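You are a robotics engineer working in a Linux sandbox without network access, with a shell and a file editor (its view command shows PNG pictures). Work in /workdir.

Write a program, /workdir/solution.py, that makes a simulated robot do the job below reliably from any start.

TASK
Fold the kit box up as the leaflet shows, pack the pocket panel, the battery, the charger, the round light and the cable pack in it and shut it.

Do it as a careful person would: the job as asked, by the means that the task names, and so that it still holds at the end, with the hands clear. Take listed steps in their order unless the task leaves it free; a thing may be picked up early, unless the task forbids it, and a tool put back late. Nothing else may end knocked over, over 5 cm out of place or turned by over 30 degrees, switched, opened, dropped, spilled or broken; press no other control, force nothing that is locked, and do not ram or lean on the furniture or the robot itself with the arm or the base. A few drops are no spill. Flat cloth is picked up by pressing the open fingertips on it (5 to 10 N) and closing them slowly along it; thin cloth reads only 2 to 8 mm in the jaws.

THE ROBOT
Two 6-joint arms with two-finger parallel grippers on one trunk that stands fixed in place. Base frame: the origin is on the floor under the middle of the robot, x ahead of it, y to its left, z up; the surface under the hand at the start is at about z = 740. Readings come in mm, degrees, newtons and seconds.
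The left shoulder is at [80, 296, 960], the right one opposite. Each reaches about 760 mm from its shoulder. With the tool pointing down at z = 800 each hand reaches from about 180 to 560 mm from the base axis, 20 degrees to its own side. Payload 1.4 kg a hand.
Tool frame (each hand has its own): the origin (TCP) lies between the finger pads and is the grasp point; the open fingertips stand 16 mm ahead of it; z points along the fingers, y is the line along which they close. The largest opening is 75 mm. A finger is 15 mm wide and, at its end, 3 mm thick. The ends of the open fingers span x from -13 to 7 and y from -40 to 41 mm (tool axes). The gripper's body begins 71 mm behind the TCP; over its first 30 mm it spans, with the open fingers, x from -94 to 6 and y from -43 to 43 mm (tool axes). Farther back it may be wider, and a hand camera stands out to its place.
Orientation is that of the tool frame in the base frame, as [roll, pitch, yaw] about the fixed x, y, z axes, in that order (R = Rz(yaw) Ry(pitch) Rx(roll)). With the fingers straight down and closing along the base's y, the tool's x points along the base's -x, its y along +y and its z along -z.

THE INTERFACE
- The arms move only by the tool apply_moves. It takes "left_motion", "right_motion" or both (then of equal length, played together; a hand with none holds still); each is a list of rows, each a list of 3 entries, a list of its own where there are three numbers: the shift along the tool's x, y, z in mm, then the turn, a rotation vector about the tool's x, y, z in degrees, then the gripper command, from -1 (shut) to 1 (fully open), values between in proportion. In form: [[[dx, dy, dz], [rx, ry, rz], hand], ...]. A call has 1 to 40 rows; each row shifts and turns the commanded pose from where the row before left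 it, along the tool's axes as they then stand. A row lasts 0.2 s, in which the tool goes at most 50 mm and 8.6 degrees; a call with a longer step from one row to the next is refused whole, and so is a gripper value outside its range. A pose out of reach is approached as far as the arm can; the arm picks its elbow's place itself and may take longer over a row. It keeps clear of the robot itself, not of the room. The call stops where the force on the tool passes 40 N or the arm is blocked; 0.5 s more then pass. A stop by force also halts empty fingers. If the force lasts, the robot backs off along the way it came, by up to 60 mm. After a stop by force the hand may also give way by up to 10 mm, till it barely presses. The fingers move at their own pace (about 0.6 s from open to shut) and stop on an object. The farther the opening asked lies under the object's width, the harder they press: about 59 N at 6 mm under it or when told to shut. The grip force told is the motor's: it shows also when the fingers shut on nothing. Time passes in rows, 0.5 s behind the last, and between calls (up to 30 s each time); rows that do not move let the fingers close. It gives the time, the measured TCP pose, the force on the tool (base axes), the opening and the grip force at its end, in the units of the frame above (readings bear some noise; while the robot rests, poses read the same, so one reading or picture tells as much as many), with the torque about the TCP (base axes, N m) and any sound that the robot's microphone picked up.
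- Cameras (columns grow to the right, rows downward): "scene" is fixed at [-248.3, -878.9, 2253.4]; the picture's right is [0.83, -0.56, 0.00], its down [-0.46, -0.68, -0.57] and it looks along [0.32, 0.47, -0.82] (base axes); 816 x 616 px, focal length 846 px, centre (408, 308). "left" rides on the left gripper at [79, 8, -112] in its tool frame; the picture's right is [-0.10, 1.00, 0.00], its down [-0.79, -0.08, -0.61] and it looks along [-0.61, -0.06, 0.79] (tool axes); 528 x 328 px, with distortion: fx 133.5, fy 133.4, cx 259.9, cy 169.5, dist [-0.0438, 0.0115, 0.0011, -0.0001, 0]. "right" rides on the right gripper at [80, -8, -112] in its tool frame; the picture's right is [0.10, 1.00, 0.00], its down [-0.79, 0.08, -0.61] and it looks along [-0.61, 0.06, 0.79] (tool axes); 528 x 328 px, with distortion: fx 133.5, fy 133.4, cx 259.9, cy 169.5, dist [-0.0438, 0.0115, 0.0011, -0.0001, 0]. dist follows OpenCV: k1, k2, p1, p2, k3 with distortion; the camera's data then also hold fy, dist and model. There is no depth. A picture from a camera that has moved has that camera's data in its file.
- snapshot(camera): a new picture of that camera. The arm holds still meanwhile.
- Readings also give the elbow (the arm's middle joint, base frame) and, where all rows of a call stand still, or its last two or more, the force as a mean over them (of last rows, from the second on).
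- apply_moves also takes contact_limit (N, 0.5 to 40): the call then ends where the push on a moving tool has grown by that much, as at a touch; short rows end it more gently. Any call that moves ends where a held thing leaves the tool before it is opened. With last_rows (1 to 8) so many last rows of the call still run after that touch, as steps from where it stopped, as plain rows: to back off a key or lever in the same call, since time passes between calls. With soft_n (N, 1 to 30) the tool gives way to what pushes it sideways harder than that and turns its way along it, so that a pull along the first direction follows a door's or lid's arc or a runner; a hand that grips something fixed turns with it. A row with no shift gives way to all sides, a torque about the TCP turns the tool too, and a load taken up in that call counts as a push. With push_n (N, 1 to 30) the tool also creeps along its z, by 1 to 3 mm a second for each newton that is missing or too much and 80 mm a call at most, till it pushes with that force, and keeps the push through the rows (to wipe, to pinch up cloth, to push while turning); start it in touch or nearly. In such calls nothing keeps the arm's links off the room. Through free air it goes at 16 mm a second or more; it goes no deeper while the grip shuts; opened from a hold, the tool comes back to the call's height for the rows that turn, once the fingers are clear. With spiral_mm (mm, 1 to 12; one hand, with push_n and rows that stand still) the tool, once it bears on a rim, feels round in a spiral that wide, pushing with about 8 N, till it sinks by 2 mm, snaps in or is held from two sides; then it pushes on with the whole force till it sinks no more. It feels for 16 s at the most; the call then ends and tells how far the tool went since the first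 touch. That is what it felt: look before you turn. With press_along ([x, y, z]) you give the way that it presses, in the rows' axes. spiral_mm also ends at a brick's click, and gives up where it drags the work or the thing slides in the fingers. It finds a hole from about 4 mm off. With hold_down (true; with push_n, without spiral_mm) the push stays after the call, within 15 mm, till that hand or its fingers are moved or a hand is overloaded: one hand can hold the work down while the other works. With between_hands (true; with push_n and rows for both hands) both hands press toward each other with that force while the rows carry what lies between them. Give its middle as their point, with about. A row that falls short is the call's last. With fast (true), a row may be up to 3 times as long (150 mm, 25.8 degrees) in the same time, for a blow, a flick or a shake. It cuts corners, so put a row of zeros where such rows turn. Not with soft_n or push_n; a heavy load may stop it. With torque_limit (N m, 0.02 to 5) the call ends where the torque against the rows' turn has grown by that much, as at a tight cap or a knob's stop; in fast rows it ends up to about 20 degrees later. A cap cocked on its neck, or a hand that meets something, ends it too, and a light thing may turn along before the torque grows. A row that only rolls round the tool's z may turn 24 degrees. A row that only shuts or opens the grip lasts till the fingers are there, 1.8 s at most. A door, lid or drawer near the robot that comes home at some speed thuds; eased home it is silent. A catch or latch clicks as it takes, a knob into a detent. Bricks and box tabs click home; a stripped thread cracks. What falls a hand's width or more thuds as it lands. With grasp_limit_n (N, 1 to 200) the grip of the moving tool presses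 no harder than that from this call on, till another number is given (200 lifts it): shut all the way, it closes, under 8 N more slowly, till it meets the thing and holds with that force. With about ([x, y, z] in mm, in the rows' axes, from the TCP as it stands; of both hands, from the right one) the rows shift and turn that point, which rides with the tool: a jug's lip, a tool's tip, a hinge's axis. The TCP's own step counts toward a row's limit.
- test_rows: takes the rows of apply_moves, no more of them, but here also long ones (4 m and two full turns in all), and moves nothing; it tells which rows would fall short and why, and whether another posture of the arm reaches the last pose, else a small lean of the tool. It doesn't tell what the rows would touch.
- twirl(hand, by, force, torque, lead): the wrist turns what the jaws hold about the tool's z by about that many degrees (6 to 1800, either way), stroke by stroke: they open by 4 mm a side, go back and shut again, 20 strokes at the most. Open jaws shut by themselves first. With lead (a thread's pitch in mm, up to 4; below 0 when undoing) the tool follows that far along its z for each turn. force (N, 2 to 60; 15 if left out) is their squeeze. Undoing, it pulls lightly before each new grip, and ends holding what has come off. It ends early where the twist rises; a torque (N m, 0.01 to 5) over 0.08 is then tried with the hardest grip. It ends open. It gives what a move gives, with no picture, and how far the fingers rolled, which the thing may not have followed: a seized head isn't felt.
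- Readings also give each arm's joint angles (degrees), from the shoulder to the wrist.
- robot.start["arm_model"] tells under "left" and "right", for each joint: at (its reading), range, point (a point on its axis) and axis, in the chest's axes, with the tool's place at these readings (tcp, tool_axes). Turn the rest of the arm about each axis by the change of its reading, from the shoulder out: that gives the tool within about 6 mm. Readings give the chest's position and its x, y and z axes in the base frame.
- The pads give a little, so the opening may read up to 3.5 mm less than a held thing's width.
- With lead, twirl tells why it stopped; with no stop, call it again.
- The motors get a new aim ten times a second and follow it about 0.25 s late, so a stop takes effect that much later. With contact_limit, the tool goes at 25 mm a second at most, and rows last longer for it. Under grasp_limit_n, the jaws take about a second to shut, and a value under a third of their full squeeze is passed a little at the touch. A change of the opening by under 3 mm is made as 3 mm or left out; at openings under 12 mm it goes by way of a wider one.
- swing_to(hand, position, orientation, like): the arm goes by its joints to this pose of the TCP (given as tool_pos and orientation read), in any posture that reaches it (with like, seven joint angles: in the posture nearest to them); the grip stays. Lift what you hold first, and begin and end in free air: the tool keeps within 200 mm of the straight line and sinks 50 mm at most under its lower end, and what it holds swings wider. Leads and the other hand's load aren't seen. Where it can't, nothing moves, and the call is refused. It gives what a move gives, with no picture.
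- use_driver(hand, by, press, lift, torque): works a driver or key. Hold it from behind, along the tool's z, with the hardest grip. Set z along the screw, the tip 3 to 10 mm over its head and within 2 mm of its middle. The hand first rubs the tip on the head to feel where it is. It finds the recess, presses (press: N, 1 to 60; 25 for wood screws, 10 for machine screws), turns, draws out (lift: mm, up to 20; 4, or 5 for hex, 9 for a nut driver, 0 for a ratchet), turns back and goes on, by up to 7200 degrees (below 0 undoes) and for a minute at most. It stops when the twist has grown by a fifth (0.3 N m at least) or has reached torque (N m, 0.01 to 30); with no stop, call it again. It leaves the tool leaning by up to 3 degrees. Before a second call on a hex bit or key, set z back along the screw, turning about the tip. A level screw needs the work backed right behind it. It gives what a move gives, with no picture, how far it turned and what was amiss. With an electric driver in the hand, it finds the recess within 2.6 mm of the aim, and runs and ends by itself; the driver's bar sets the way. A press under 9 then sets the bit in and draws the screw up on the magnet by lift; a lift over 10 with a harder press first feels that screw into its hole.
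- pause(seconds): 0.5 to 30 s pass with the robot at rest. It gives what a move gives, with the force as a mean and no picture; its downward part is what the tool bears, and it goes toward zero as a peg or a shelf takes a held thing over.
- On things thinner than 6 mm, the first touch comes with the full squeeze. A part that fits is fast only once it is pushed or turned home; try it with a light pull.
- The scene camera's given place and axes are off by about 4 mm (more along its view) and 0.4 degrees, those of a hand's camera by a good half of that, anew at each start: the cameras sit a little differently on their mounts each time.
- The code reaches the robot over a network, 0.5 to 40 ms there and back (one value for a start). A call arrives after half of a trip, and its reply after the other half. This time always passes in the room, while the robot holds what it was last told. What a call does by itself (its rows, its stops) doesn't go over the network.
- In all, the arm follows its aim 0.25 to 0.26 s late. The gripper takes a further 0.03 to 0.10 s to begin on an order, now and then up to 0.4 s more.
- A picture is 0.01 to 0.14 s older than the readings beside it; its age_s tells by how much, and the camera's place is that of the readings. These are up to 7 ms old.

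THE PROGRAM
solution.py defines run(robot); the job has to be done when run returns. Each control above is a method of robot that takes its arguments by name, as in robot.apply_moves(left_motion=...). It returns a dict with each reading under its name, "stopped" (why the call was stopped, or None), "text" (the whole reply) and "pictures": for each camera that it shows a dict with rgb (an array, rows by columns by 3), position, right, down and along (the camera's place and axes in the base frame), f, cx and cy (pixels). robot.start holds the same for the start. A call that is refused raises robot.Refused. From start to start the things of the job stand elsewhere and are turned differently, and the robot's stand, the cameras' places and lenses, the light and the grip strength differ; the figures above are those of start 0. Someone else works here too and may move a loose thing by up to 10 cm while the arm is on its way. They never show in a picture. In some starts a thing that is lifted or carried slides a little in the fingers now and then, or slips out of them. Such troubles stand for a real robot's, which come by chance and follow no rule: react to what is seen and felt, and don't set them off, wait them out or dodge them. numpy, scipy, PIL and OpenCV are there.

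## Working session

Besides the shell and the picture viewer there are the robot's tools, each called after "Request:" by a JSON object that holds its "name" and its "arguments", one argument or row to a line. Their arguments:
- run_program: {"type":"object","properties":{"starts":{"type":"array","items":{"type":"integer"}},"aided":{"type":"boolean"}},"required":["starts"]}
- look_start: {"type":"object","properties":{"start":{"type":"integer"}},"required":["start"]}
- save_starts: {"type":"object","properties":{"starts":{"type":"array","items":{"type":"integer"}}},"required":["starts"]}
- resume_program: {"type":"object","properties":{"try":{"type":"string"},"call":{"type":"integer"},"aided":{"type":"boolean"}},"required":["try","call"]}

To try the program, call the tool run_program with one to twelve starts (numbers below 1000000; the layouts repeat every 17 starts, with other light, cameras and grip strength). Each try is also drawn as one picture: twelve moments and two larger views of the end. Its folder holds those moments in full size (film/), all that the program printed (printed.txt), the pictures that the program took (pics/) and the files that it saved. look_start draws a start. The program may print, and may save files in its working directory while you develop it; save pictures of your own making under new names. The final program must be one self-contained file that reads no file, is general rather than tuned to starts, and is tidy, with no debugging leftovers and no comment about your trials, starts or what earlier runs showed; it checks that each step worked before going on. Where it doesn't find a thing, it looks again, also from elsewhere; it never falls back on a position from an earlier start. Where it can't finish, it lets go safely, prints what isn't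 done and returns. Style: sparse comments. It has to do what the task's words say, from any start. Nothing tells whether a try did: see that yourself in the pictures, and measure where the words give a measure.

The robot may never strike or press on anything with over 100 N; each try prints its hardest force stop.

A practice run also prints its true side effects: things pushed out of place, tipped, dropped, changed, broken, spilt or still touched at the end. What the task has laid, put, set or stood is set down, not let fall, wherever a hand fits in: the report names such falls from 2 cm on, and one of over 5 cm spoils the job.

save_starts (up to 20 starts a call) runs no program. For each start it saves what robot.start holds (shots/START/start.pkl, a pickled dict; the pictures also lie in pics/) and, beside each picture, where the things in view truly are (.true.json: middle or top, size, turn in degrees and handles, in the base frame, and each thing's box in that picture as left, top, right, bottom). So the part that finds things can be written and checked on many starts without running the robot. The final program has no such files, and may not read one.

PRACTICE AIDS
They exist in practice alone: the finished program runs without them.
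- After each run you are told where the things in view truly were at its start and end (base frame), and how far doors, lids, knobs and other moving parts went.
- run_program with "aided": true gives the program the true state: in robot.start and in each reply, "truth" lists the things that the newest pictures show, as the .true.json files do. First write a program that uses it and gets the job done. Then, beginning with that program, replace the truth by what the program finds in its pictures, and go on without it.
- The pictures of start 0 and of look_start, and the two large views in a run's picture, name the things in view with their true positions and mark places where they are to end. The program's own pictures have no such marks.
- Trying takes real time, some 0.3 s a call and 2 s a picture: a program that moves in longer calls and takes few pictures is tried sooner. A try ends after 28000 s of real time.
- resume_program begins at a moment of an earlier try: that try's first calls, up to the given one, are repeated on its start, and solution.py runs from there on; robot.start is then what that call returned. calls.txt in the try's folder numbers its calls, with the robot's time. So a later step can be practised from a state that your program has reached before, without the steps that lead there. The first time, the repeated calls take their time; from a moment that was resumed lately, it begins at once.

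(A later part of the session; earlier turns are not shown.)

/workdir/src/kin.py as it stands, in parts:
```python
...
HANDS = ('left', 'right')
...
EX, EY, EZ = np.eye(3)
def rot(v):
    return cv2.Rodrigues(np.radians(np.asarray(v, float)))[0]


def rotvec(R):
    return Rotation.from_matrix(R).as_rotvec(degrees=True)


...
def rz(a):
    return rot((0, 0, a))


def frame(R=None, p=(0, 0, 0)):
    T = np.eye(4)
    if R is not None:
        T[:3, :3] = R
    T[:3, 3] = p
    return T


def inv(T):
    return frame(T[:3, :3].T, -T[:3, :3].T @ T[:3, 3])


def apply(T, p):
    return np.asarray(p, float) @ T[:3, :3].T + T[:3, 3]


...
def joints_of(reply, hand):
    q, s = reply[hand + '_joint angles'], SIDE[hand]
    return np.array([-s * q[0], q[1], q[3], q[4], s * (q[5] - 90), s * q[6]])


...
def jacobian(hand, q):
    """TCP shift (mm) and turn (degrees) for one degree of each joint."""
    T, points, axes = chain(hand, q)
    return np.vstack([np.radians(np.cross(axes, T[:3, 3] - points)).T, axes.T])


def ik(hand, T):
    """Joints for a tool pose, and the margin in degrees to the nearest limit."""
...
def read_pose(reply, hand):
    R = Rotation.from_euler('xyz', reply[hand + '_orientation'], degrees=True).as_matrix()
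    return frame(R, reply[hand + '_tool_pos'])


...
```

Request:
{"name": "run_program", "arguments": {
  "starts": [16,3,12],
  "aided": true
}}

```text
start 16: the program ran to its end; ended at 239 s after 214 calls; force stops 0; side effects: none; picture: runs/003_start16/film.png
truly, at the start (base frame, mm): kit box middle [407.0, -53.0, 741.0], turned -178.0 degrees; pocket panel middle [635.0, -478.0, 748.0], turned 166.0 degrees; kit box inside top [407.0, -55.0, 743.0], turned -178.0 degrees; battery middle [439.0, -460.0, 749.0], turned 153.0 degrees; charger middle [588.0, 388.0, 749.0], turned 43.0 degrees; round light middle [572.0, 290.0, 749.0], turned -117.0 degrees; cable pack middle [468.0, 235.0, 749.0], turned 63.0 degrees; kit box right lid wing middle [297.0, -292.0, 741.0], turned to 0.0 degrees (shut 90.0, open 0.0); kit box lid flap middle [417.0, -393.0, 741.0], turned to 0.0 degrees (shut 90.0, open 0.0); kit box lid middle [414.0, -285.0, 741.0], turned to 0.0 degrees (shut 90.0, open 0.0); kit box right back ear middle [283.0, -175.0, 741.0], turned to 0.0 degrees (shut 90.0, open 0.0); kit box back wall middle [411.0, -172.0, 741.0], turned to -0.0 degrees (shut 90.0, open 0.0); kit box left lid wing middle [532.0, -284.0, 741.0], turned to 0.0 degrees (shut 90.0, open 0.0); kit box inner wall middle [402.0, 124.0, 741.0], turned to -0.0 degrees (shut 90.0, open 0.0)
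truly, at the end (base frame, mm): kit box middle [407.0, -53.0, 741.0], turned -178.0 degrees; pocket panel middle [635.0, -478.0, 748.0], turned 166.0 degrees; kit box inside top [407.0, -55.0, 743.0], turned -178.0 degrees; battery middle [439.0, -460.0, 749.0], turned 153.0 degrees; charger middle [588.0, 388.0, 749.0], turned 43.0 degrees; round light middle [572.0, 290.0, 749.0], turned -117.0 degrees; cable pack middle [468.0, 235.0, 749.0], turned 63.0 degrees; kit box lid flap middle [417.0, -393.0, 741.0], turned to 0.0 degrees (shut 90.0, open 0.0); kit box right lid wing middle [297.0, -292.0, 741.0], turned to 0.0 degrees (shut 90.0, open 0.0); kit box lid middle [414.0, -285.0, 741.0], turned to 0.0 degrees (shut 90.0, open 0.0); kit box right back ear middle [283.0, -175.0, 741.0], turned to 0.0 degrees (shut 90.0, open 0.0); kit box left lid wing middle [532.0, -284.0, 741.0], turned to 0.0 degrees (shut 90.0, open 0.0); kit box back wall middle [411.0, -172.0, 741.0], turned to -0.0 degrees (shut 90.0, open 0.0); kit box inner wall middle [402.0, 124.0, 741.0], turned to -0.0 degrees (shut 90.0, open 0.0); kit box left back ear middle [539.0, -167.0, 741.0], turned to 0.0 degrees (shut 90.0, open 0.0); kit box wall top middle [403.0, 95.0, 741.0], turned to -0.0 degrees (shut 90.0, open 0.0)
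truly, parts that move: kit box right lid wing turns from 90 (shut) to 0 (open) degrees: 0 at the start, 0 to 0 on the way, 0 at the end; kit box lid flap turns from 90 (shut) to 0 (open) degrees: 0 at the start, 0 to 0 on the way, 0 at the end; kit box lid turns from 90 (shut) to 0 (open) degrees: 0 at the start, 0 to 0 on the way, 0 at the end; kit box right back ear turns from 90 (shut) to 0 (open) degrees: 0 at the start, 0 to 0 on the way, 0 at the end; kit box back wall turns from 90 (shut) to 0 (open) degrees: -0 at the start, -0 to -0 on the way, -0 at the end; kit box left lid wing turns from 90 (shut) to 0 (open) degrees: 0 at the start, 0 to 0 on the way, 0 at the end; kit box inner wall turns from 90 (shut) to 0 (open) degrees: -0 at the start, -0 to -0 on the way, -0 at the end; kit box wall top turns from 90 (shut) to 0 (open) degrees: -0 at the start, -0 to -0 on the way, -0 at the end
real 167 cpu 2

start 3: the program ran to its end; ended at 234 s after 214 calls; force stops 3, the hardest at 43 N; side effects: kb box inner is still touched; picture: runs/003_start3/film.png
truly, at the start (base frame, mm): kit box middle [418.0, 99.0, 741.0], turned 176.0 degrees; pocket panel middle [614.0, -240.0, 748.0], turned 37.0 degrees; kit box inside top [418.0, 97.0, 743.0], turned 176.0 degrees; battery middle [360.0, -354.0, 749.0], turned -117.0 degrees; charger middle [642.0, 182.0, 749.0], turned -112.0 degrees; round light middle [500.0, 467.0, 749.0], turned 55.0 degrees; cable pack middle [312.0, 369.0, 749.0], turned -174.0 degrees; kit box right front ear middle [298.0, 225.0, 741.0], turned to -0.0 degrees (shut 90.0, open 0.0); kit box front wall middle [426.0, 217.0, 741.0], turned to -0.0 degrees (shut 90.0, open 0.0); kit box wall top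 middle [428.0, 246.0, 741.0], turned to -0.0 degrees (shut 90.0, open 0.0); kit box inner wall middle [430.0, 276.0, 741.0], turned to -0.0 degrees (shut 90.0, open 0.0); kit box right side middle [290.0, 107.0, 741.0], turned to 0.0 degrees (shut 90.0, open 0.0); kit box lid flap middle [395.0, -240.0, 741.0], turned to 0.0 degrees (shut 90.0, open 0.0); kit box left front ear middle [554.0, 207.0, 741.0], turned to -0.0 degrees (shut 90.0, open 0.0); kit box right back ear middle [282.0, -10.0, 741.0], turned to 0.0 degrees (shut 90.0, open 0.0); kit box left side middle [546.0, 90.0, 741.0], turned to 0.0 degrees (shut 90.0, open 0.0)
truly, at the end (base frame, mm): kit box middle [451.0, 74.0, 741.0], turned 171.0 degrees; pocket panel middle [614.0, -240.0, 748.0], turned 37.0 degrees; kit box inside top [451.0, 72.0, 743.0], turned 171.0 degrees; battery middle [360.0, -354.0, 749.0], turned -117.0 degrees; charger middle [655.0, 180.0, 749.0], turned -99.0 degrees; round light middle [500.0, 467.0, 749.0], turned 55.0 degrees; cable pack middle [310.0, 372.0, 749.0], turned -177.0 degrees; kit box front wall middle [470.0, 191.0, 741.0], turned to -0.0 degrees (shut 90.0, open 0.0); kit box wall top middle [475.0, 220.0, 741.0], turned to -0.0 degrees (shut 90.0, open 0.0); kit box inner wall middle [479.0, 249.0, 741.0], turned to 0.0 degrees (shut 90.0, open 0.0); kit box left front ear middle [596.0, 170.0, 742.0], turned to 0.1 degrees (shut 90.0, open 0.0); kit box right front ear middle [344.0, 210.0, 742.0], turned to 0.3 degrees (shut 90.0, open 0.0); kit box left side middle [578.0, 54.0, 742.0], turned to 0.0 degrees (shut 90.0, open 0.0); kit box right side middle [325.0, 94.0, 742.0], turned to -0.0 degrees (shut 90.0, open 0.0); kit box back wall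 middle [433.0, -43.0, 741.0], turned to 0.0 degrees (shut 90.0, open 0.0); kit box left back ear middle [559.0, -62.0, 742.0], turned to 0.1 degrees (shut 90.0, open 0.0)
truly, parts that move: kit box right front ear turns from 90 (shut) to 0 (open) degrees: -0 at the start, -0 to 0.4 on the way, 0.3 at the end; kit box front wall turns from 90 (shut) to 0 (open) degrees: -0 at the start, -0 to 0.1 on the way, -0 at the end; kit box wall top turns from 90 (shut) to 0 (open) degrees: -0 at the start, -0.5 to -0 on the way, -0 at the end; kit box inner wall turns from 90 (shut) to 0 (open) degrees: -0 at the start, -0 to 0.4 on the way, 0 at the end; kit box right side turns from 90 (shut) to 0 (open) degrees: 0 at the start, 0 to 0 on the way, -0 at the end; kit box lid flap turns from 90 (shut) to 0 (open) degrees: 0 at the start, 0 to 0 on the way, 0 at the end; kit box left front ear turns from 90 (shut) to 0 (open) degrees: -0 at the start, -0 to 0.2 on the way, 0.1 at the end; kit box right back ear turns from 90 (shut) to 0 (open) degrees: 0 at the start, 0 to 0 on the way, 0 at the end
["left hand out of reach, approached as far as the arm can: row 7 (row 7: the arm would meet the robot's body; short by 4.0 mm and 9.0 degrees)"] None
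["left hand out of reach, approached as far as the arm can: row 1 (row 1: the arm would meet the robot's body; short by 19.0 mm and 7.0 degrees)"] None
['left hand out of reach, approached as far as the arm can: row 5 (row 5: joint 6 at its end (1 is at the shoulder); short by 11.0 mm and 6.0 degrees)'] None
['left hand out of reach, approached as far as the arm can: row 8 (row 8: joint 6 at its end (1 is at the shoulder); short by 1.0 mm and 6.0 degrees)'] None
['left hand out of reach, approached as far as the arm can: row 20 (row 20: joint 4 at its end (1 is at the shoulder); short by 6.0 mm and 8.0 degrees)'] None
[] stopped in row 3 (left hand): the force on the tool passed its limit at 43 N (the readings are from after the stop); the commanded pose is now the measured one
['left hand out of reach, approached as far as the arm can: row 5 (row 5: joint 4 at its end (1 is at the shoulder); short by 4.0 mm and 3.0 degrees)'] stopped in row 6 (left hand): the force on the tool passed its limit at 40 N (the readings are from after the stop); the commanded pose is now the measured one
[] stopped in row 4 (left hand): the force on the tool passed its limit at 43 N (the readings are from after the stop); the commanded pose is now the measured one
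['left hand out of reach, approached as far as the arm can: row 1 (row 1: joint 5 at its end (1 is at the shoulder); short by 0.0 mm and 3.0 degrees)'] None
['left hand out of reach, approached as far as the arm can: row 1 (row 1: joint 5 at its end (1 is at the shoulder); short by 17.0 mm and 7.0 degrees)'] None
['left hand out of reach, approached as far as the arm can: row 1 (row 1: joint 5 at its end (1 is at the shoulder); short by 8.0 mm and 7.0 degrees)'] None
['left hand out of reach, approached as far as the arm can: row 1 (row 1: joint 5 at its end (1 is at the shoulder); short by 3.0 mm and 2.0 degrees)'] None
['left hand out of reach, approached as far as the arm can: row 1 (row 1: joint 5 at its end (1 is at the shoulder); short by 21.0 mm and 6.0 degrees)'] None
real 222 cpu 3

start 12: the program ran to its end; ended at 243 s after 214 calls; force stops 0; side effects: kb charger on the floor; kb charger was dropped, not set down; charger was let fall 72 cm into its place; picture: runs/003_start12/film.png
truly, at the start (base frame, mm): kit box middle [412.0, 143.0, 741.0], turned -178.0 degrees; pocket panel middle [402.0, -459.0, 748.0], turned 92.0 degrees; kit box inside top [413.0, 141.0, 743.0], turned -178.0 degrees; battery middle [360.0, -338.0, 749.0], turned -9.0 degrees; charger middle [332.0, 403.0, 749.0], turned 103.0 degrees; round light middle [311.0, 508.0, 749.0], turned 156.0 degrees; cable pack middle [667.0, 451.0, 749.0], turned -42.0 degrees; kit box right front ear middle [280.0, 255.0, 741.0], turned to -0.0 degrees (shut 90.0, open 0.0); kit box front wall middle [408.0, 261.0, 741.0], turned to -0.0 degrees (shut 90.0, open 0.0); kit box wall top middle [406.0, 291.0, 741.0], turned to -0.0 degrees (shut 90.0, open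 0.0); kit box right side middle [284.0, 138.0, 741.0], turned to 0.0 degrees (shut 90.0, open 0.0); kit box inner wall middle [405.0, 320.0, 741.0], turned to -0.0 degrees (shut 90.0, open 0.0); kit box left front ear middle [536.0, 265.0, 741.0], turned to -0.0 degrees (shut 90.0, open 0.0); kit box right back ear middle [289.0, 20.0, 741.0], turned to 0.0 degrees (shut 90.0, open 0.0); kit box lid flap middle [426.0, -197.0, 741.0], turned to 0.0 degrees (shut 90.0, open 0.0); kit box back wall middle [417.0, 25.0, 741.0], turned to -0.0 degrees (shut 90.0, open 0.0)
truly, at the end (base frame, mm): kit box middle [426.0, 136.0, 742.0], turned -180.0 degrees; pocket panel middle [402.0, -459.0, 748.0], turned 92.0 degrees; kit box inside top [426.0, 135.0, 743.0], turned -180.0 degrees; battery middle [360.0, -338.0, 749.0], turned -9.0 degrees; charger middle [142.0, 551.0, 28.0], turned 41.0 degrees; round light middle [307.0, 511.0, 749.0], turned 160.0 degrees; cable pack middle [667.0, 451.0, 749.0], turned -42.0 degrees; kit box right front ear middle [298.0, 253.0, 742.0], turned to -0.0 degrees (shut 90.0, open 0.0); kit box inner wall middle [426.0, 314.0, 742.0], turned to 0.0 degrees (shut 90.0, open 0.0); kit box wall top middle [426.0, 284.0, 742.0], turned to -0.0 degrees (shut 90.0, open 0.0); kit box front wall middle [426.0, 255.0, 742.0], turned to 0.0 degrees (shut 90.0, open 0.0); kit box lid flap middle [427.0, -203.0, 741.0], turned to 0.0 degrees (shut 90.0, open 0.0); kit box right side middle [298.0, 136.0, 742.0], turned to 0.0 degrees (shut 90.0, open 0.0); kit box right lid wing middle [309.0, -99.0, 742.0], turned to 0.0 degrees (shut 90.0, open 0.0); kit box left front ear middle [554.0, 254.0, 742.0], turned to 0.0 degrees (shut 90.0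, open 0.0); kit box lid middle [427.0, -95.0, 741.0], turned to 0.0 degrees (shut 90.0, open 0.0)
truly, parts that move: kit box right front ear turns from 90 (shut) to 0 (open) degrees: -0 at the start, -0 to -0 on the way, -0 at the end; kit box front wall turns from 90 (shut) to 0 (open) degrees: -0 at the start, -0 to -0 on the way, 0 at the end; kit box wall top turns from 90 (shut) to 0 (open) degrees: -0 at the start, -0 to -0 on the way, -0 at the end; kit box right side turns from 90 (shut) to 0 (open) degrees: 0 at the start, 0 to 0 on the way, 0 at the end; kit box inner wall turns from 90 (shut) to 0 (open) degrees: -0 at the start, -0 to -0 on the way, 0 at the end; kit box left front ear turns from 90 (shut) to 0 (open) degrees: -0 at the start, -0 to -0 on the way, 0 at the end; kit box right back ear turns from 90 (shut) to 0 (open) degrees: 0 at the start, 0 to 0 on the way, 0 at the end; kit box lid flap turns from 90 (shut) to 0 (open) degrees: 0 at the start, 0 to 0 on the way, 0 at the end
["left hand out of reach, approached as far as the arm can: row 7 (row 7: the arm would meet the robot's body; short by 4.0 mm and 9.0 degrees)"] None
["left hand out of reach, approached as far as the arm can: row 1 (row 1: the arm would meet the robot's body; short by 19.0 mm and 7.0 degrees)"] None
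['left hand out of reach, approached as far as the arm can: row 7 (row 7: joint 6 at its end (1 is at the shoulder); short by 8.0 mm and 4.0 degrees)'] None
['left hand out of reach, approached as far as the arm can: row 7 (row 7: joint 6 at its end (1 is at the shoulder); short by 2.0 mm and 3.0 degrees)'] None
['left hand out of reach, approached as far as the arm can: row 21 (row 21: joint 3 at its end (1 is at the shoulder); short by 4.0 mm and 4.0 degrees)'] None
real 174 cpu 2
```

```bash
cd /workdir; ls runs runs/*16
```

```text
runs:
002_start13
003_start12
003_start16
003_start3

runs/003_start16:
calls.txt
film
film.png
log.pkl
pics
printed.txt
solution.py
```

```bash
cd /workdir; cat > tmp/an1.py <<'E'
exec(open('src/kin.py').read())
import pickle
np.set_printoptions(precision=2,suppress=True,linewidth=220)
L=pickle.load(open('runs/003_start16/log.pkl','rb'))
prev={h:joints_of(L[0][2],h) for h in HANDS}
for i,(n,kw,r) in enumerate(L[:110]):
    if n!='apply_moves': continue
    h='left'
    q=joints_of(r,h); T=read_pose(r,h); qi=ik(h,T)[0]; qc=ik(h,r['cmd'][h])[0]
    J=jacobian(h,q); tau=(J[:3].T*180/np.pi/1000)@r[h+'_ft_force']+J[3:].T@r[h+'_torque']
    if i<30 or i>68: print(i,''.join('+' if d>0.05 else '-' if d<-0.05 else '0' for d in qi-prev[h]),'e',qi-qc,'tau',tau,'dp',(T-r['cmd'][h])[:3,3],round(np.abs(q-qi).max(),2))
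    prev[h]=qi
E
python3 tmp/an1.py
```

```text
1 -++--+ e [-0.05 -0.1   0.02  0.03  0.09  0.05] tau [ 0.08 -0.37 -0.27  0.11  0.09  0.01] dp [-0.2 -0.1  0.4] 0.04
3 -++-+- e [-0.    0.03  0.2  -0.22 -0.15  0.48] tau [-0.09  0.03  0.23  0.16 -0.05  0.02] dp [-0.77  0.42 -1.19] 0.08
4 -0000+ e [-0.06  0.01  0.19 -0.18 -0.12  0.53] tau [ 0.17  0.05 -0.21 -0.15  0.02 -0.  ] dp [-1.07  0.32 -1.09] 0.05
6 ++-+-+ e [-0.07 -0.59  1.04 -0.6   0.17 -0.35] tau [-0.18  0.2   0.97  0.86 -0.09 -0.12] dp [-1.51  0.84  0.11] 0.07
7 0-+-+0 e [-0.08 -0.68  1.14 -0.69  0.23 -0.36] tau [-0.57  0.24  0.67  0.54 -0.16 -0.08] dp [-1.41  0.94  0.31] 0.07
9 --+-+- e [-0.03 -0.07  0.22  0.03 -0.13  0.32] tau [-0.67 -0.03 -1.15 -0.97 -0.23 -0.12] dp [-1.17  1.01 -0.7 ] 0.1
10 000000 e [-0.05 -0.06  0.25 -0.01 -0.13  0.34] tau [-0.19  0.31 -0.27 -0.38 -0.12 -0.07] dp [-1.27  1.01 -0.9 ] 0.08
12 ++---+ e [-0.02 -0.26  0.32  0.1  -0.08 -0.09] tau [-0.29 -0.12  0.56  0.5  -0.06  0.07] dp [-1.27  0.99  0.28] 0.08
13 00-++0 e [-0.02 -0.24  0.22  0.23 -0.   -0.13] tau [ 0.19 -0.36  0.23  0.28  0.1   0.03] dp [-1.07  1.09  0.48] 0.08
15 -+-++- e [-0.13 -0.06  0.25 -0.22 -0.07  0.25] tau [0.63 0.35 1.16 1.11 0.21 0.19] dp [-1.36 -0.61 -0.74] 0.14
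16 0+-+0- e [-0.16  0.03 -0.07 -0.02 -0.09  0.18] tau [1.09 0.33 0.85 0.8  0.36 0.11] dp [-1.46 -1.21 -0.14] 0.08
18 +-++-+ e [-0.07 -0.2   0.45 -0.16  0.36 -0.16] tau [ 0.72 -0.39 -1.14 -1.09  0.2  -0.13] dp [-0.31  0.87 -0.87] 0.18
19 00+-00 e [-0.1  -0.22  0.57 -0.26  0.37 -0.14] tau [-0.45  0.22  0.   -0.14 -0.06  0.01] dp [-0.51  0.77 -1.17] 0.05
21 --++++ e [-0.03 -0.04  0.25 -0.25 -0.1  -0.13] tau [-0.41  0.33  0.77  0.57 -0.16 -0.12] dp [-0.71  0.03 -0.72] 0.05
22 0000-0 e [-0.   -0.02  0.21 -0.22 -0.2  -0.18] tau [ 0.07  0.12 -0.   -0.07  0.03  0.  ] dp [-0.71 -0.07 -0.62] 0.05
24 --+--- e [-0.18  0.1  -0.05  0.28  0.28  0.34] tau [-0.11 -0.18 -0.78 -0.4  -0.08 -0.05] dp [-1.2   0.46 -1.29] 0.08
25 000000 e [-0.19  0.11 -0.03  0.26  0.29  0.35] tau [ 0.33  0.41 -0.06 -0.04  0.05  0.02] dp [-1.3   0.46 -1.39] 0.08
27 ++-+-+ e [-0.14 -0.    0.13 -0.04  0.2  -0.2 ] tau [-0.01  0.19  0.65  0.4   0.01  0.04] dp [-0.72  0.16 -0.76] 0.03
28 000000 e [-0.13 -0.    0.1  -0.    0.19 -0.2 ] tau [ 0.17 -0.03  0.25  0.18  0.03 -0.03] dp [-0.62  0.16 -0.66] 0.04
69 +0-000 e [-0.16  0.1   0.59 -0.74 -0.06  0.1 ] tau [-0.09  0.12  0.75  0.4  -0.09 -0.07] dp [-2.22  0.26 -2.11] 0.05
70 ++-00- e [-0.16 -0.02  0.65 -0.92  0.01  0.18] tau [-0.14  0.29  0.35  0.15 -0.02 -0.05] dp [-1.62 -0.04 -1.31] 0.07
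71 ++-+0- e [-0.13 -0.09  0.68 -1.02  0.1   0.22] tau [ 0.19  0.29  0.78  0.41  0.07 -0.09] dp [-1.02 -0.04 -0.91] 0.07
72 ++-+0- e [-0.16 -0.02  0.31 -0.42  0.17  0.31] tau [-0.25 -0.06  0.71  0.42 -0.16 -0.06] dp [-0.82 -0.24 -0.71] 0.09
73 ++-+-- e [-0.11 -0.1   0.38 -0.49  0.08  0.43] tau [-0.33 -0.33  0.07  0.09 -0.2  -0.01] dp [-0.72 -0.24 -0.21] 0.12
74 -0+000 e [-0.09  0.13  0.06 -0.26  0.    0.22] tau [ 0.06 -0.27 -0.17 -0.04 -0.04  0.01] dp [-0.32 -0.64 -0.61] 0.1
75 --+000 e [ 0.04  0.16  0.07 -0.04 -0.14  0.02] tau [ 0.64 -0.15 -0.62 -0.34  0.28  0.02] dp [-0.62  0.46 -1.21] 0.1
76 --+-++ e [-0.03  0.23  0.14 -0.07 -0.16  0.11] tau [ 0.37  0.   -0.38 -0.22  0.19  0.05] dp [-1.42  0.46 -1.91] 0.1
77 --+-++ e [-0.02  0.2   0.16 -0.05 -0.16  0.1 ] tau [ 0.43  0.04 -0.25 -0.16  0.21  0.03] dp [-1.42  0.56 -1.81] 0.03
78 --+-++ e [ 0.    0.21  0.15 -0.03 -0.22 -0.01] tau [ 0.04  0.06 -0.28 -0.15  0.06  0.03] dp [-1.52  0.66 -1.81] 0.05
79 --+-++ e [ 0.03  0.14  0.13  0.07 -0.24 -0.03] tau [ 0.45  0.06 -0.24 -0.14  0.22 -0.01] dp [-1.42  0.76 -1.41] 0.05
80 --+-++ e [ 0.01  0.32  0.17 -0.16 -0.23 -0.02] tau [ 0.15 -0.04 -0.52 -0.28  0.13  0.04] dp [-1.42  0.66 -2.41] 0.07
81 --+-++ e [-0.13  0.18  0.26 -0.15 -0.16  0.11] tau [ 0.44 -0.05 -0.48 -0.26  0.22  0.02] dp [-2.32  0.36 -2.01] 0.07
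82 +-++-0 e [-0.12  0.14  0.25 -0.01 -0.12  0.31] tau [ 0.26  0.01 -0.29 -0.17  0.12  0.07] dp [-2.32  0.56 -1.91] 0.08
83 +-+-0- e [-0.11  0.18  0.38 -0.31 -0.02  0.35] tau [-0.03  0.1  -0.21 -0.12  0.05  0.01] dp [-1.92  0.66 -2.31] 0.06
84 +-+0-- e [-0.07  0.27  0.21 -0.24  0.01  0.41] tau [-0.22 -0.12 -0.48 -0.25 -0.04  0.06] dp [-1.12  0.36 -2.21] 0.06
85 +-+--- e [-0.04  0.2   0.36 -0.32  0.    0.38] tau [-0.06  0.08  0.36  0.23 -0.05 -0.01] dp [-1.42  0.86 -2.31] 0.1
86 +-++-- e [-0.11  0.29  0.12 -0.08  0.06  0.42] tau [-0.16 -0.1  -0.51 -0.27 -0.04  0.03] dp [-1.22  0.26 -2.21] 0.08
87 -0--00 e [-0.08  0.08  0.33 -0.25 -0.03  0.21] tau [-0.12 -0.02  0.01  0.01 -0.04 -0.03] dp [-1.52  0.56 -1.51] 0.06
88 -+-0++ e [-0.05  0.14  0.39 -0.35 -0.09  0.1 ] tau [ 0.03  0.14  0.81  0.48 -0.07 -0.06] dp [-1.72  0.76 -2.01] 0.07
89 -+-+0+ e [-0.01  0.14  0.33 -0.36 -0.19 -0.  ] tau [-0.11  0.18  1.03  0.54 -0.13 -0.11] dp [-1.42  0.56 -1.61] 0.11
90 -+--++ e [-0.04 -0.03  0.47 -0.54 -0.23  0.07] tau [-0.08  0.16  0.48  0.24 -0.06 -0.08] dp [-1.62  0.26 -0.81] 0.11
91 -+-+++ e [-0.12  0.08  0.29 -0.39 -0.17  0.12] tau [-0.06  0.08  0.39  0.23 -0.06 -0.05] dp [-1.62 -0.24 -1.01] 0.11
92 -+-0++ e [-0.05 -0.08  0.41 -0.44 -0.23  0.07] tau [ 0.09 -0.37  0.56  0.37 -0.13 -0.09] dp [-1.52  0.16 -0.41] 0.08
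93 -+-0++ e [-0.01  0.05  0.43 -0.48 -0.22  0.02] tau [ 0.21 -0.07  0.19  0.12  0.02 -0.02] dp [-1.52  0.56 -1.31] 0.08
94 -+-0++ e [-0.06 -0.    0.46 -0.58 -0.17  0.17] tau [-0.18  0.27  1.1   0.61 -0.12 -0.13] dp [-1.42  0.16 -0.91] 0.14
95 0--+-- e [-0.03  0.28  0.38 -0.54 -0.26  0.07] tau [ 0.14  0.65  0.23  0.01  0.18 -0.06] dp [-1.72  0.36 -2.41] 0.06
96 0--++0 e [-0.06  0.16  0.44 -0.61 -0.2   0.06] tau [ 0.67  0.51  0.21  0.03  0.37 -0.04] dp [-1.62  0.26 -1.91] 0.07
97 0--+00 e [-0.07  0.12  0.5  -0.64 -0.19  0.07] tau [ 0.1   0.6   0.62  0.26  0.14 -0.07] dp [-1.82  0.36 -1.91] 0.06
98 0--+00 e [-0.07  0.1   0.41 -0.52 -0.19  0.07] tau [ 0.4   0.24 -0.2  -0.18  0.24 -0.02] dp [-1.62  0.16 -1.51] 0.06
99 +--+-- e [ 0.03  0.24  0.36 -0.47 -0.3   0.02] tau [-0.44  0.48  0.81  0.35 -0.15 -0.09] dp [-1.42  0.56 -2.21] 0.09
100 00-000 e [ 0.   -0.04  0.16  0.01 -0.28  0.04] tau [-0.53  0.18  0.35  0.18 -0.23 -0.04] dp [-1.32  0.26 -0.21] 0.09
101 -++-++ e [-0.07 -0.04  0.39 -0.26 -0.2   0.19] tau [ 0.3  -0.96 -0.97 -0.41 -0.01  0.05] dp [-1.92  0.46 -0.91] 0.1
102 -+--++ e [-0.16  0.04  0.2  -0.06 -0.12  0.25] tau [ 0.21  0.35  0.48  0.24  0.11 -0.1 ] dp [-2.02 -0.14 -0.91] 0.04
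103 0++-0- e [-0.13  0.01  0.3  -0.25 -0.08  0.19] tau [-0.05 -0.41 -0.46 -0.2  -0.1   0.03] dp [-1.72  0.06 -0.91] 0.05
104 0+0--0 e [-0.12 -0.1   0.23  0.05 -0.15  0.21] tau [ 0.3  -0.23  0.18  0.15  0.05 -0.07] dp [-2.02  0.26 -0.31] 0.1
105 ++0-00 e [-0.03  0.01  0.16  0.02 -0.14  0.22] tau [-0.29 -0.01  0.17  0.11 -0.14  0.02] dp [-1.22  0.36 -0.61] 0.09
106 0++-00 e [-0.04 -0.04  0.34 -0.22 -0.16  0.25] tau [ 0.04 -0.41  0.11  0.15 -0.09  0.01] dp [-1.52  0.46 -0.71] 0.08
107 0+0-00 e [-0.02  0.12  0.21 -0.15 -0.15  0.21] tau [ 0.01  0.01  0.44  0.23 -0.08 -0.02] dp [-1.22  0.46 -1.31] 0.04
108 +--++- e [ 0.24  0.08  0.36 -0.3  -0.04  0.06] tau [-0.14  0.18 -0.29 -0.5  -0.14  0.01] dp [-0.9  0.6 -1.9] 0.06
109 0--000 e [ 0.23  0.02  0.3  -0.27 -0.09  0.07] tau [ 0.01  0.15  0.02 -0.14 -0.01 -0.02] dp [-0.7  0.5 -1.4] 0.06
```

```bash
cd /workdir; cat > tmp/flat.py <<'E'
exec(open('src/kin.py').read())
import pickle,json,glob
from scipy.ndimage import map_coordinates
np.set_printoptions(precision=2,suppress=True,linewidth=220)
HALF=[(39.5,-203),(40,-206),(73,-206),(73.5,-203),(96.5,-203),(99,-146),(106,-148.5),(143,-148.5),(153,-130),(153,-88.7),(154.5,-88.5),(154.5,88.5),(153,88.7),(153,130),(143,148.5),(106,148.5),(98,152),(113.6,158),(130.4,176),(142.5,201),(142.5,294.4),(98,310.4),(97,318),(92.8,319),(80,363.2)]
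OUT=np.array(HALF+[(-x,y) for x,y in HALF[::-1]])
def samples(step=4):
    P=[];N=[];I=[]
    for i in range(len(OUT)):
        a,b=OUT[i],OUT[(i+1)%len(OUT)];L=np.linalg.norm(b-a)
        if L<12: continue
        for t in np.arange(4,L-3.9,step): P.append(a+(b-a)*t/L);N.append([(b-a)[1]/L,-(b-a)[0]/L]);I.append(i+t/L)
    return np.c_[P,np.zeros(len(P))+3],np.c_[N,np.zeros(len(P))],np.array(I)
def campose(p):
    R=np.array([p['right'],p['down'],p['along']]).T;U,_,V=np.linalg.svd(R)
    return frame(U@V,p['position'])
def proj(p,X):
    z=np.maximum(X[:,2],1e-3);x=X[:,0]/z;y=X[:,1]/z
    if 'dist' in p:
        k1,k2,p1,p2,k3=p['dist'];r=np.minimum(x*x+y*y,9);d=1+k1*r+k2*r*r
        x,y=x*d+2*p1*x*y+p2*(r+2*x*x),y*d+p1*(r+2*y*y)+2*p2*x*y
        return np.c_[p['cx']+p['f']*x,p['cy']+p['fy']*y]-.5
    return np.c_[p['cx']+p['f']*x,p['cy']+p['f']*y]-.5
def fit(p,rgb,C,B,planar=False,ranges=(20,20,12,12,8,5,3,3,2,2)):
    "returns box->cam"
    im=cv2.GaussianBlur(rgb.astype('f4'),(0,0),.6)
    ch=im[...,0]-im[...,2]; rel=ch/(im[...,0]+im[...,2]+10)
    P,N,I=samples()
    for rg in ranges:
        M=inv(C)@B;X=apply(M,P);u=proj(p,X)
        t=proj(p,apply(M,P+np.cross(EZ,N)*.5))-u;n=np.c_[t[:,1],-t[:,0]];n/=np.linalg.norm(n,axis=1)[:,None]+1e-9
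        n*=np.sign(((proj(p,apply(M,P+N*.5))-u)*n).sum(1))[:,None]
        Pq=P.copy();facing=((inv(M)[:3,3]-P)*N).sum(1)>0;Pq[facing,2]=ZF
        u=proj(p,apply(M,Pq))
        s=np.arange(-rg-3,rg+3.01,.25);G=u[:,None]+s[None,:,None]*n[:,None]
        c=map_coordinates(ch,[G[...,1],G[...,0]],order=1,cval=np.nan);r=map_coordinates(rel,[G[...,1],G[...,0]],order=1,cval=np.nan)
        k=12;g=(c[:,k-3:-k-3]-c[:,k+3:-k+3])*((r[:,:-2*k]>.1)&(r[:,2*k:]<-.06));g=np.nan_to_num(g)
        j=g.argmax(1);w=np.clip(g-g.max(1)[:,None]*.6,0,None)*(abs(np.arange(g.shape[1])-j[:,None])<8);d=(w*s[k:-k]).sum(1)/(w.sum(1)+1e-9);ok=(g.max(1)>12)&(X[:,2]>10)
        J=[]
        for i in range(6):
            D=frame(rot(np.eye(6)[i,3:]*.01),np.eye(6)[i,:3]*.01);J.append(((proj(p,apply(M@D,Pq))-u)*n).sum(1)*100)
        J=np.array(J).T[ok];e=d[ok];x=np.zeros(6)
        for it in range(8):
            w=1/(1+((e-J@x)/max(.4,rg/6))**2)
            H=J.T@(J*w[:,None])+np.diag([1e-3,1e-3,1e6,1e6,1e6,1e-3] if planar else [1e-3]*6);x=np.linalg.solve(H,J.T@(w*e))
        B=B@frame(rot(x[3:]),x[:3])
    mm=1/np.abs(((proj(p,apply(M,Pq+N))-u)*n).sum(1)+1e-9)
    return B,dict(n=ok.sum(),rms=np.median(abs(e)) if len(e) else 9,I=I[ok],res=(d*mm)[ok],facing=facing[ok],u=u,ok=ok,H=H,mm=mm[ok])
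ZF=1.0
def truebox(r):
    b=[t for t in r['truth'] if t['name']=='kit box'][0]
    # least squares from all parts
    return frame(rz(b['yaw']),np.r_[b['centre'][:2],740])
if __name__=='__main__':
  out={}
  for run in ['003_start16','003_start3','003_start12']:
    L=pickle.load(open(f'runs/{run}/log.pkl','rb'));rec=[]
    for i,(n,kw,r) in enumerate(L):
        if n=='apply_moves': last=r
        if n!='snapshot': continue
        h=kw['camera'];p=r['pictures'][h];rgb=cv2.imread(f'runs/{run}/pics/{i:03d}_{h}.png')[...,::-1]
        Bt=truebox(r);C=campose(p)
        if h=='scene':
            B,inf=fit(p,rgb,C,Bt,True);print('scene',(B-Bt)[:3,3],rotvec(B[:3,:3]@Bt[:3,:3].T),inf['n'],inf['rms']);B0=frame(B[:3,:3],Bt[:3,3]);continue
        if np.abs(Bt-B0).max()>.5: break
        B,inf=fit(p,rgb,C,B0)
        T=read_pose(last,h);Tt=B0@inv(B)@T;E=inv(T)@Tt
        print(i,h,ik(h,T)[0].round(),'dp',(Tt-T)[:3,3],'tool',E[:3,3],rotvec(E[:3,:3]),inf['n'],round(inf['rms'],2))
        rec.append((h,T,Tt,inf,C,B))
    out[run]=rec
  pickle.dump(out,open('tmp/cal.pkl','wb'))
E
python3 tmp/flat.py
```

```text
scene [  0.1 -12.1   0. ] [-0.   -0.   -0.43] 381 0.7486663079474969[ WARN:0@0.746] global loadsave.cpp:275 findDecoder imread_('runs/003_start16/pics/005_left.png'): can't open/read file: check file path/integrity
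Traceback (most recent call last):
  File "/workdir/tmp/flat.py", line 61, in <module>
    h=kw['camera'];p=r['pictures'][h];rgb=cv2.imread(f'runs/{run}/pics/{i:03d}_{h}.png')[...,::-1]
                                          ~~~~~~~~~~~~~~~~~~~~~~~~~~~~~~~~~~~~~~~~~~~~~~^^^^^^^^^^
TypeError: 'NoneType' object is not subscriptable
```

```bash
cd /workdir; ls runs/003_start16/pics | tr '\n' ' '; df -h . ; du -sh runs/*
```

```text
000_left.json 000_left.png 000_right.json 000_right.png 000_scene.json 000_scene.png 002_scene.json 002_scene.png 006_left.json 006_left.png 010_left.json 010_left.png 014_left.json 014_left.png 017_left.json 017_left.png 021_left.json 021_left.png 024_left.json 024_left.png 028_left.json 028_left.png 032_left.json 032_left.png 035_left.json 035_left.png 039_left.json 039_left.png 042_left.json 042_left.png 046_left.json 046_left.png 050_left.json 050_left.png 053_left.json 053_left.png 057_left.json 057_left.png 060_left.json 060_left.png 064_left.json 064_left.png 068_left.json 068_left.png 071_left.json 071_left.png 075_left.json 075_left.png 078_left.json 078_left.png 082_left.json 082_left.png 131_right.json 131_right.png 134_right.json 134_right.png 138_right.json 138_right.png 141_right.json 141_right.png 145_right.json 145_right.png 148_right.json 148_right.png 152_right.json 152_right.png 155_right.json 155_right.png 159_right.json 159_right.png 162_right.json 162_right.png 165_right.json 165_right.png 169_right.json 169_right.png 172_right.json 172_right.png 176_right.json 176_right.png 179_right.json 179_right.png 182_right.json 182_right.png 185_right.json 185_right.png 189_right.json 189_right.png 192_right.json 192_right.png 195_right.json 195_right.png 198_right.json 198_right.png 202_right.json 202_right.png Filesystem      Size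  Used Avail Use% Mounted on
/dev/vda        252G  1.5G   80G   2% /
12M	runs/002_start13
17M	runs/003_start12
17M	runs/003_start16
16M	runs/003_start3
```

```bash
cd /workdir; python3 - <<'E'
s=open('tmp/flat.py').read()
s=s.replace(";rec=[]",";rec=[];F=iter(sorted(glob.glob(f'runs/{run}/pics/*.png'))[3:])").replace("f'runs/{run}/pics/{i:03d}_{h}.png'","next(F)")
open('tmp/flat.py','w').write(s)
E
python3 tmp/flat.py; head -8 runs/003_start16/calls.txt
```

```text
scene [  0.1 -12.1   0. ] [-0.   -0.   -0.43] 381 0.7486663079474969
5 left [-65.   9. 131.   9.   9. -75.] dp [ 1.64 -0.58  2.82] tool [ 0.81  2.79 -1.6 ] [-0.72  2.19  2.99] 245 0.1
8 left [-29.  57.  66.  48. -19.  43.] dp [-1.82  0.55 -2.84] tool [1.38 1.9  2.48] [-2.28 -1.76  2.54] 190 0.08
11 left [-66.  34.  95.  43.  11. -76.] dp [ 2.33 -2.59  2.43] tool [ 0.52  3.87 -1.68] [-0.69  2.66  2.7 ] 231 0.09
14 left [-51.  42.  88.  20.  -4. -57.] dp [1.89 1.07 0.37] tool [ 1.53  1.56 -0.3 ] [-1.29  2.13  2.81] 176 0.1
17 left [-64.  61.  49.  50.  18. -62.] dp [-1.02 -1.87  1.79] tool [-1.94  0.97 -1.73] [-1.23  2.13  3.  ] 172 0.11
20 left [-45.  56.  51.  56. -30. -20.] dp [ 1.67  1.91 -5.65] tool [3.43 3.95 3.32] [-2.59  1.3   2.56] 205 0.08
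23 left [-53.  48.  78.  65.   6.  88.] dp [ 0.57 -0.49 -1.48] tool [-0.06 -1.    1.32] [-0.01 -2.99  2.29] 202 0.16
26 left [-59.  24. 123. -12.   1. -53.] dp [ 2.82  2.8  -0.08] tool [ 3.54  1.7  -0.56] [-1.2   1.84  2.9 ] 204 0.09
29 left [-41.  25. 110.  17. -20. -18.] dp [ 2.46  2.04 -2.02] tool [1.59 3.32 0.83] [-2.45  0.95  2.81] 242 0.08
32 left [-29.  32. 122. -12. -27.  54.] dp [-1.14 -0.3  -4.74] tool [1.51 3.34 3.24] [-1.77 -1.66  2.8 ] 208 0.05
35 left [-44.  65.  48.  32. -20.   3.] dp [-1.55  0.52 -4.57] tool [3.79 0.56 2.98] [-2.79  0.34  2.67] 192 0.1
38 left [-19.  48.  81.  44. -37.  72.] dp [-3.64 -0.83 -4.65] tool [0.26 3.91 4.49] [-1.07 -2.5   2.58] 204 0.08
41 left [-47.  31. 119. -12.  -8. -58.] dp [2.58 1.35 0.2 ] tool [ 2.01  2.12 -0.02] [-1.06  2.03  2.68] 180 0.07
44 left [-45.  28. 120.  -5. -25.  -0.] dp [ 1.74 -1.65 -4.99] tool [1.15 2.36 4.88] [-2.59  0.55  3.03] 210 0.11
47 left [-48.  29. 108.  10.  -3. 112.] dp [-1.35 -0.   -3.06] tool [-0.06  2.54  2.17] [ 0.43 -2.52  2.66] 217 0.11
50 left [-27.  38. 110.  12. -41.  31.] dp [-0.23  0.3  -5.42] tool [0.19 4.02 3.66] [-2.55 -1.11  2.62] 276 0.14
53 left [-59.  48.  78.  41.   9.  71.] dp [-1.07  1.83 -2.82] tool [1.21 2.45 2.24] [-1.29 -2.61  2.81] 322 0.12
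56 left [-37.  37.  82.  48. -28. -68.] dp [ 1.86  0.13 -2.01] tool [1.63 1.67 1.44] [-0.92  2.44  2.56] 236 0.08
59 left [-65.  32. 102.  14.  18.  27.] dp [-0.93  2.78 -1.64] tool [2.81 1.84 0.  ] [-2.31 -1.04  3.26] 264 0.08
62 left [-46.  54.  53.  61.  -3. -67.] dp [ 0.78 -1.26  1.62] tool [-1.04  1.45 -1.28] [-1.14  2.35  2.61] 189 0.08
65 left [-46.  32. 100.  15. -22. -85.] dp [ 2.58 -0.53 -1.02] tool [2.02 1.44 1.37] [0.11 2.47 2.52] 191 0.07
68 left [-44.  23. 127.  -1. -12.  73.] dp [-1.24  0.94 -4.28] tool [0.58 3.49 2.86] [-1.15 -2.35  2.97] 291 0.13
111 right [   9.   18.  137.    1.   23. -111.] dp [  6.77  -3.1  -16.48] tool [-10.2    2.88  14.66] [ 2.34 -2.47  2.28] 189 0.13
114 right [ -5. -11. 154.  10.  42.  -2.] dp [  6.81   5.29 -10.26] tool [-1.27 -3.71 12.81] [1.26 2.34 2.92] 304 0.08
117 right [-14.  23. 121.  37.  33. -69.] dp [  2.85   4.02 -10.56] tool [-2.52  1.14 11.32] [ 2.45 -0.27  2.27] 207 0.12
120 right [ 14.   7. 133.  30.  27.  17.] dp [ 3.48 -0.52 -8.58] tool [-0.14 -5.51  7.45] [0.7  3.05 2.32] 238 0.12
123 right [ 42.  24. 105.  56.  16.  86.] dp [ 2.11 -7.98 -6.99] tool [9.32 2.48 4.9 ] [-2.61  2.25  1.85] 168 0.09
126 right [ 31.  34. 101.  32. -16.  35.] dp [ 5.51 -4.85 -7.67] tool [ 2.42 -3.94  9.56] [-0.64  3.41 -0.28] 221 0.13
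129 right [ -6.  23. 130.  25.  34.  -2.] dp [ 4.94  4.82 -7.52] tool [-4.07  0.16  9.36] [1.32 2.55 2.48] 300 0.1
132 right [ 49.  -3. 158.  -6.  -6.  95.] dp [  7.83  -7.79 -16.41] tool [ 8.73 10.05 14.63] [-3.47  1.45  0.52] 188 0.1
135 right [15. 36. 93. 53. -0. 28.] dp [ 3.15 -2.23 -5.13] tool [-0.95 -3.86  5.04] [0.   3.11 0.96] 240 0.15
138 right [ 27.  35. 103.  30.  35. -63.] dp [  7.71  -3.46 -14.33] tool [-13.46  -4.38   8.75] [ 3.39 -0.35  2.8 ] 183 0.12
141 right [29. 49. 77. 38. 32. 24.] dp [  4.72  -3.84 -10.81] tool [ 4.99 -9.4   6.37] [0.3  3.55 2.63] 145 0.05
144 right [  2.  -2. 146.   2.  27. -33.] dp [  7.9    0.8  -12.97] tool [-2.92 -5.86 13.72] [2.59 1.71 2.21] 238 0.11
147 right [ 20.  16. 121.  13. -20. -68.] dp [  7.85  -9.56 -11.83] tool [-5.38 -4.98 15.47] [ 3.31 -0.08 -0.26] 167 0.11
150 right [52. 55. 57. 68. -8. 85.] dp [  5.99 -11.21  -9.67] tool [10.66  4.27 11.11] [-3.29  2.26  0.54] 180 0.15
153 right [21. 40. 91. 38. 43. 58.] dp [ 1.78 -0.27 -8.78] tool [ 5.85 -3.36  5.9 ] [-1.31  2.84  3.12] 166 0.04
156 right [ 49.   7. 136.   9.  -7.  36.] dp [  8.68  -6.4  -12.17] tool [ 9.57 -4.68 12.28] [-0.59  3.82  0.16] 184 0.09
159 right [ 26.  21. 119.  23.  21.  41.] dp [ 3.72 -3.25 -9.62] tool [ 5.93 -5.12  7.46] [-0.71  3.6   2.04] 195 0.11
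162 right [54. 49. 64. 67. -1.  5.] dp [10.5  -9.38 -8.38] tool [  2.49 -13.72   8.61] [1.54 3.66 0.81] 161 0.08
165 right [ 11.  34. 103.  46.  18. -14.] dp [ 4.6  -2.26 -6.99] tool [-5.65 -3.74  5.41] [2.19 2.28 1.86] 308 0.11
168 right [ 28.  28. 105.  41.  28.  24.] dp [ 3.86 -2.39 -8.41] tool [ 1.85 -7.35  5.82] [0.51 3.52 2.43] 172 0.09
171 right [ 26.  29. 110.  40.  -4.  61.] dp [ 1.63 -3.35 -6.43] tool [ 2.96 -1.46  6.66] [-1.7   2.98  0.61] 177 0.09
174 right [  27.   17.  131.   30.   16. -112.] dp [  3.81  -8.87 -13.19] tool [-12.41   3.88   9.91] [ 2.16 -2.71  1.64] 173 0.13
scene [-0.66 -4.19 -0.  ] [0.   0.   0.11] 378 0.13352449077527967
5 left [-41. -18. 156.  11.  -3. -95.] dp [ 11.71  12.74 -13.55] tool [17.22 -8.37 10.79] [5.48 2.72 1.33] 249 0.08
8 left [-11.  49.  80.  48. -21.  25.] dp [ 1.25  5.45 -5.63] tool [-2.93  6.63  3.23] [-5.49  2.71 -0.17] 176 0.09
11 left [ -4.   7. 164. -31. -31.  84.] dp [  9.16  -0.02 -22.22] tool [-11.75   8.38  19.22] [-4.96 -2.9  -1.04] 193 0.08
14 left [-17.   8. 155. -15. -21.  37.] dp [  6.75   9.19 -17.74] tool [-4.56 16.61 12.17] [-5.59  1.78 -0.07] 283 0.13
17 left [-17.   8. 155. -15. -21.  37.] dp [  6.68   9.21 -17.81] tool [-4.49 16.66 12.2 ] [-5.57  1.79 -0.01] 307 0.14
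scene [2.73 6.02 0.  ] [ 0.  -0.   0.5] 375 0.12959078210001104
5 left [ -31.  -27.  161.   16.   -9. -105.] dp [-0.78  0.71 -1.63] tool [-0.1  -1.75  0.84] [0.9  0.22 0.81] 258 0.09
8 left [ -5.  47.  84.  48. -21.  18.] dp [0.69 2.03 0.57] tool [-1.02  1.49 -1.29] [-0.36  0.48  0.58] 189 0.08
11 left [  9.   5. 163. -20. -39.  71.] dp [-1.62  0.14 -2.31] tool [-0.14  2.75  0.61] [-0.31 -0.01  0.5 ] 207 0.08
14 left [ -6.   4. 157.  -8. -27.  25.] dp [-0.44  2.97 -1.04] tool [-0.21  3.07 -0.77] [-0.44  0.06  0.57] 283 0.14
17 left [ -6.   4. 157.  -8. -27.  25.] dp [-0.49  3.05 -1.28] tool [-0.14  3.28 -0.63] [-0.38  0.19  0.6 ] 314 0.12
1 1.0 s apply_moves
2 1.0 s snapshot
3 5.6 s apply_moves
4 6.3 s apply_moves
5 6.3 s snapshot
6 11.4 s apply_moves
7 12.2 s apply_moves
8 12.2 s snapshot
```

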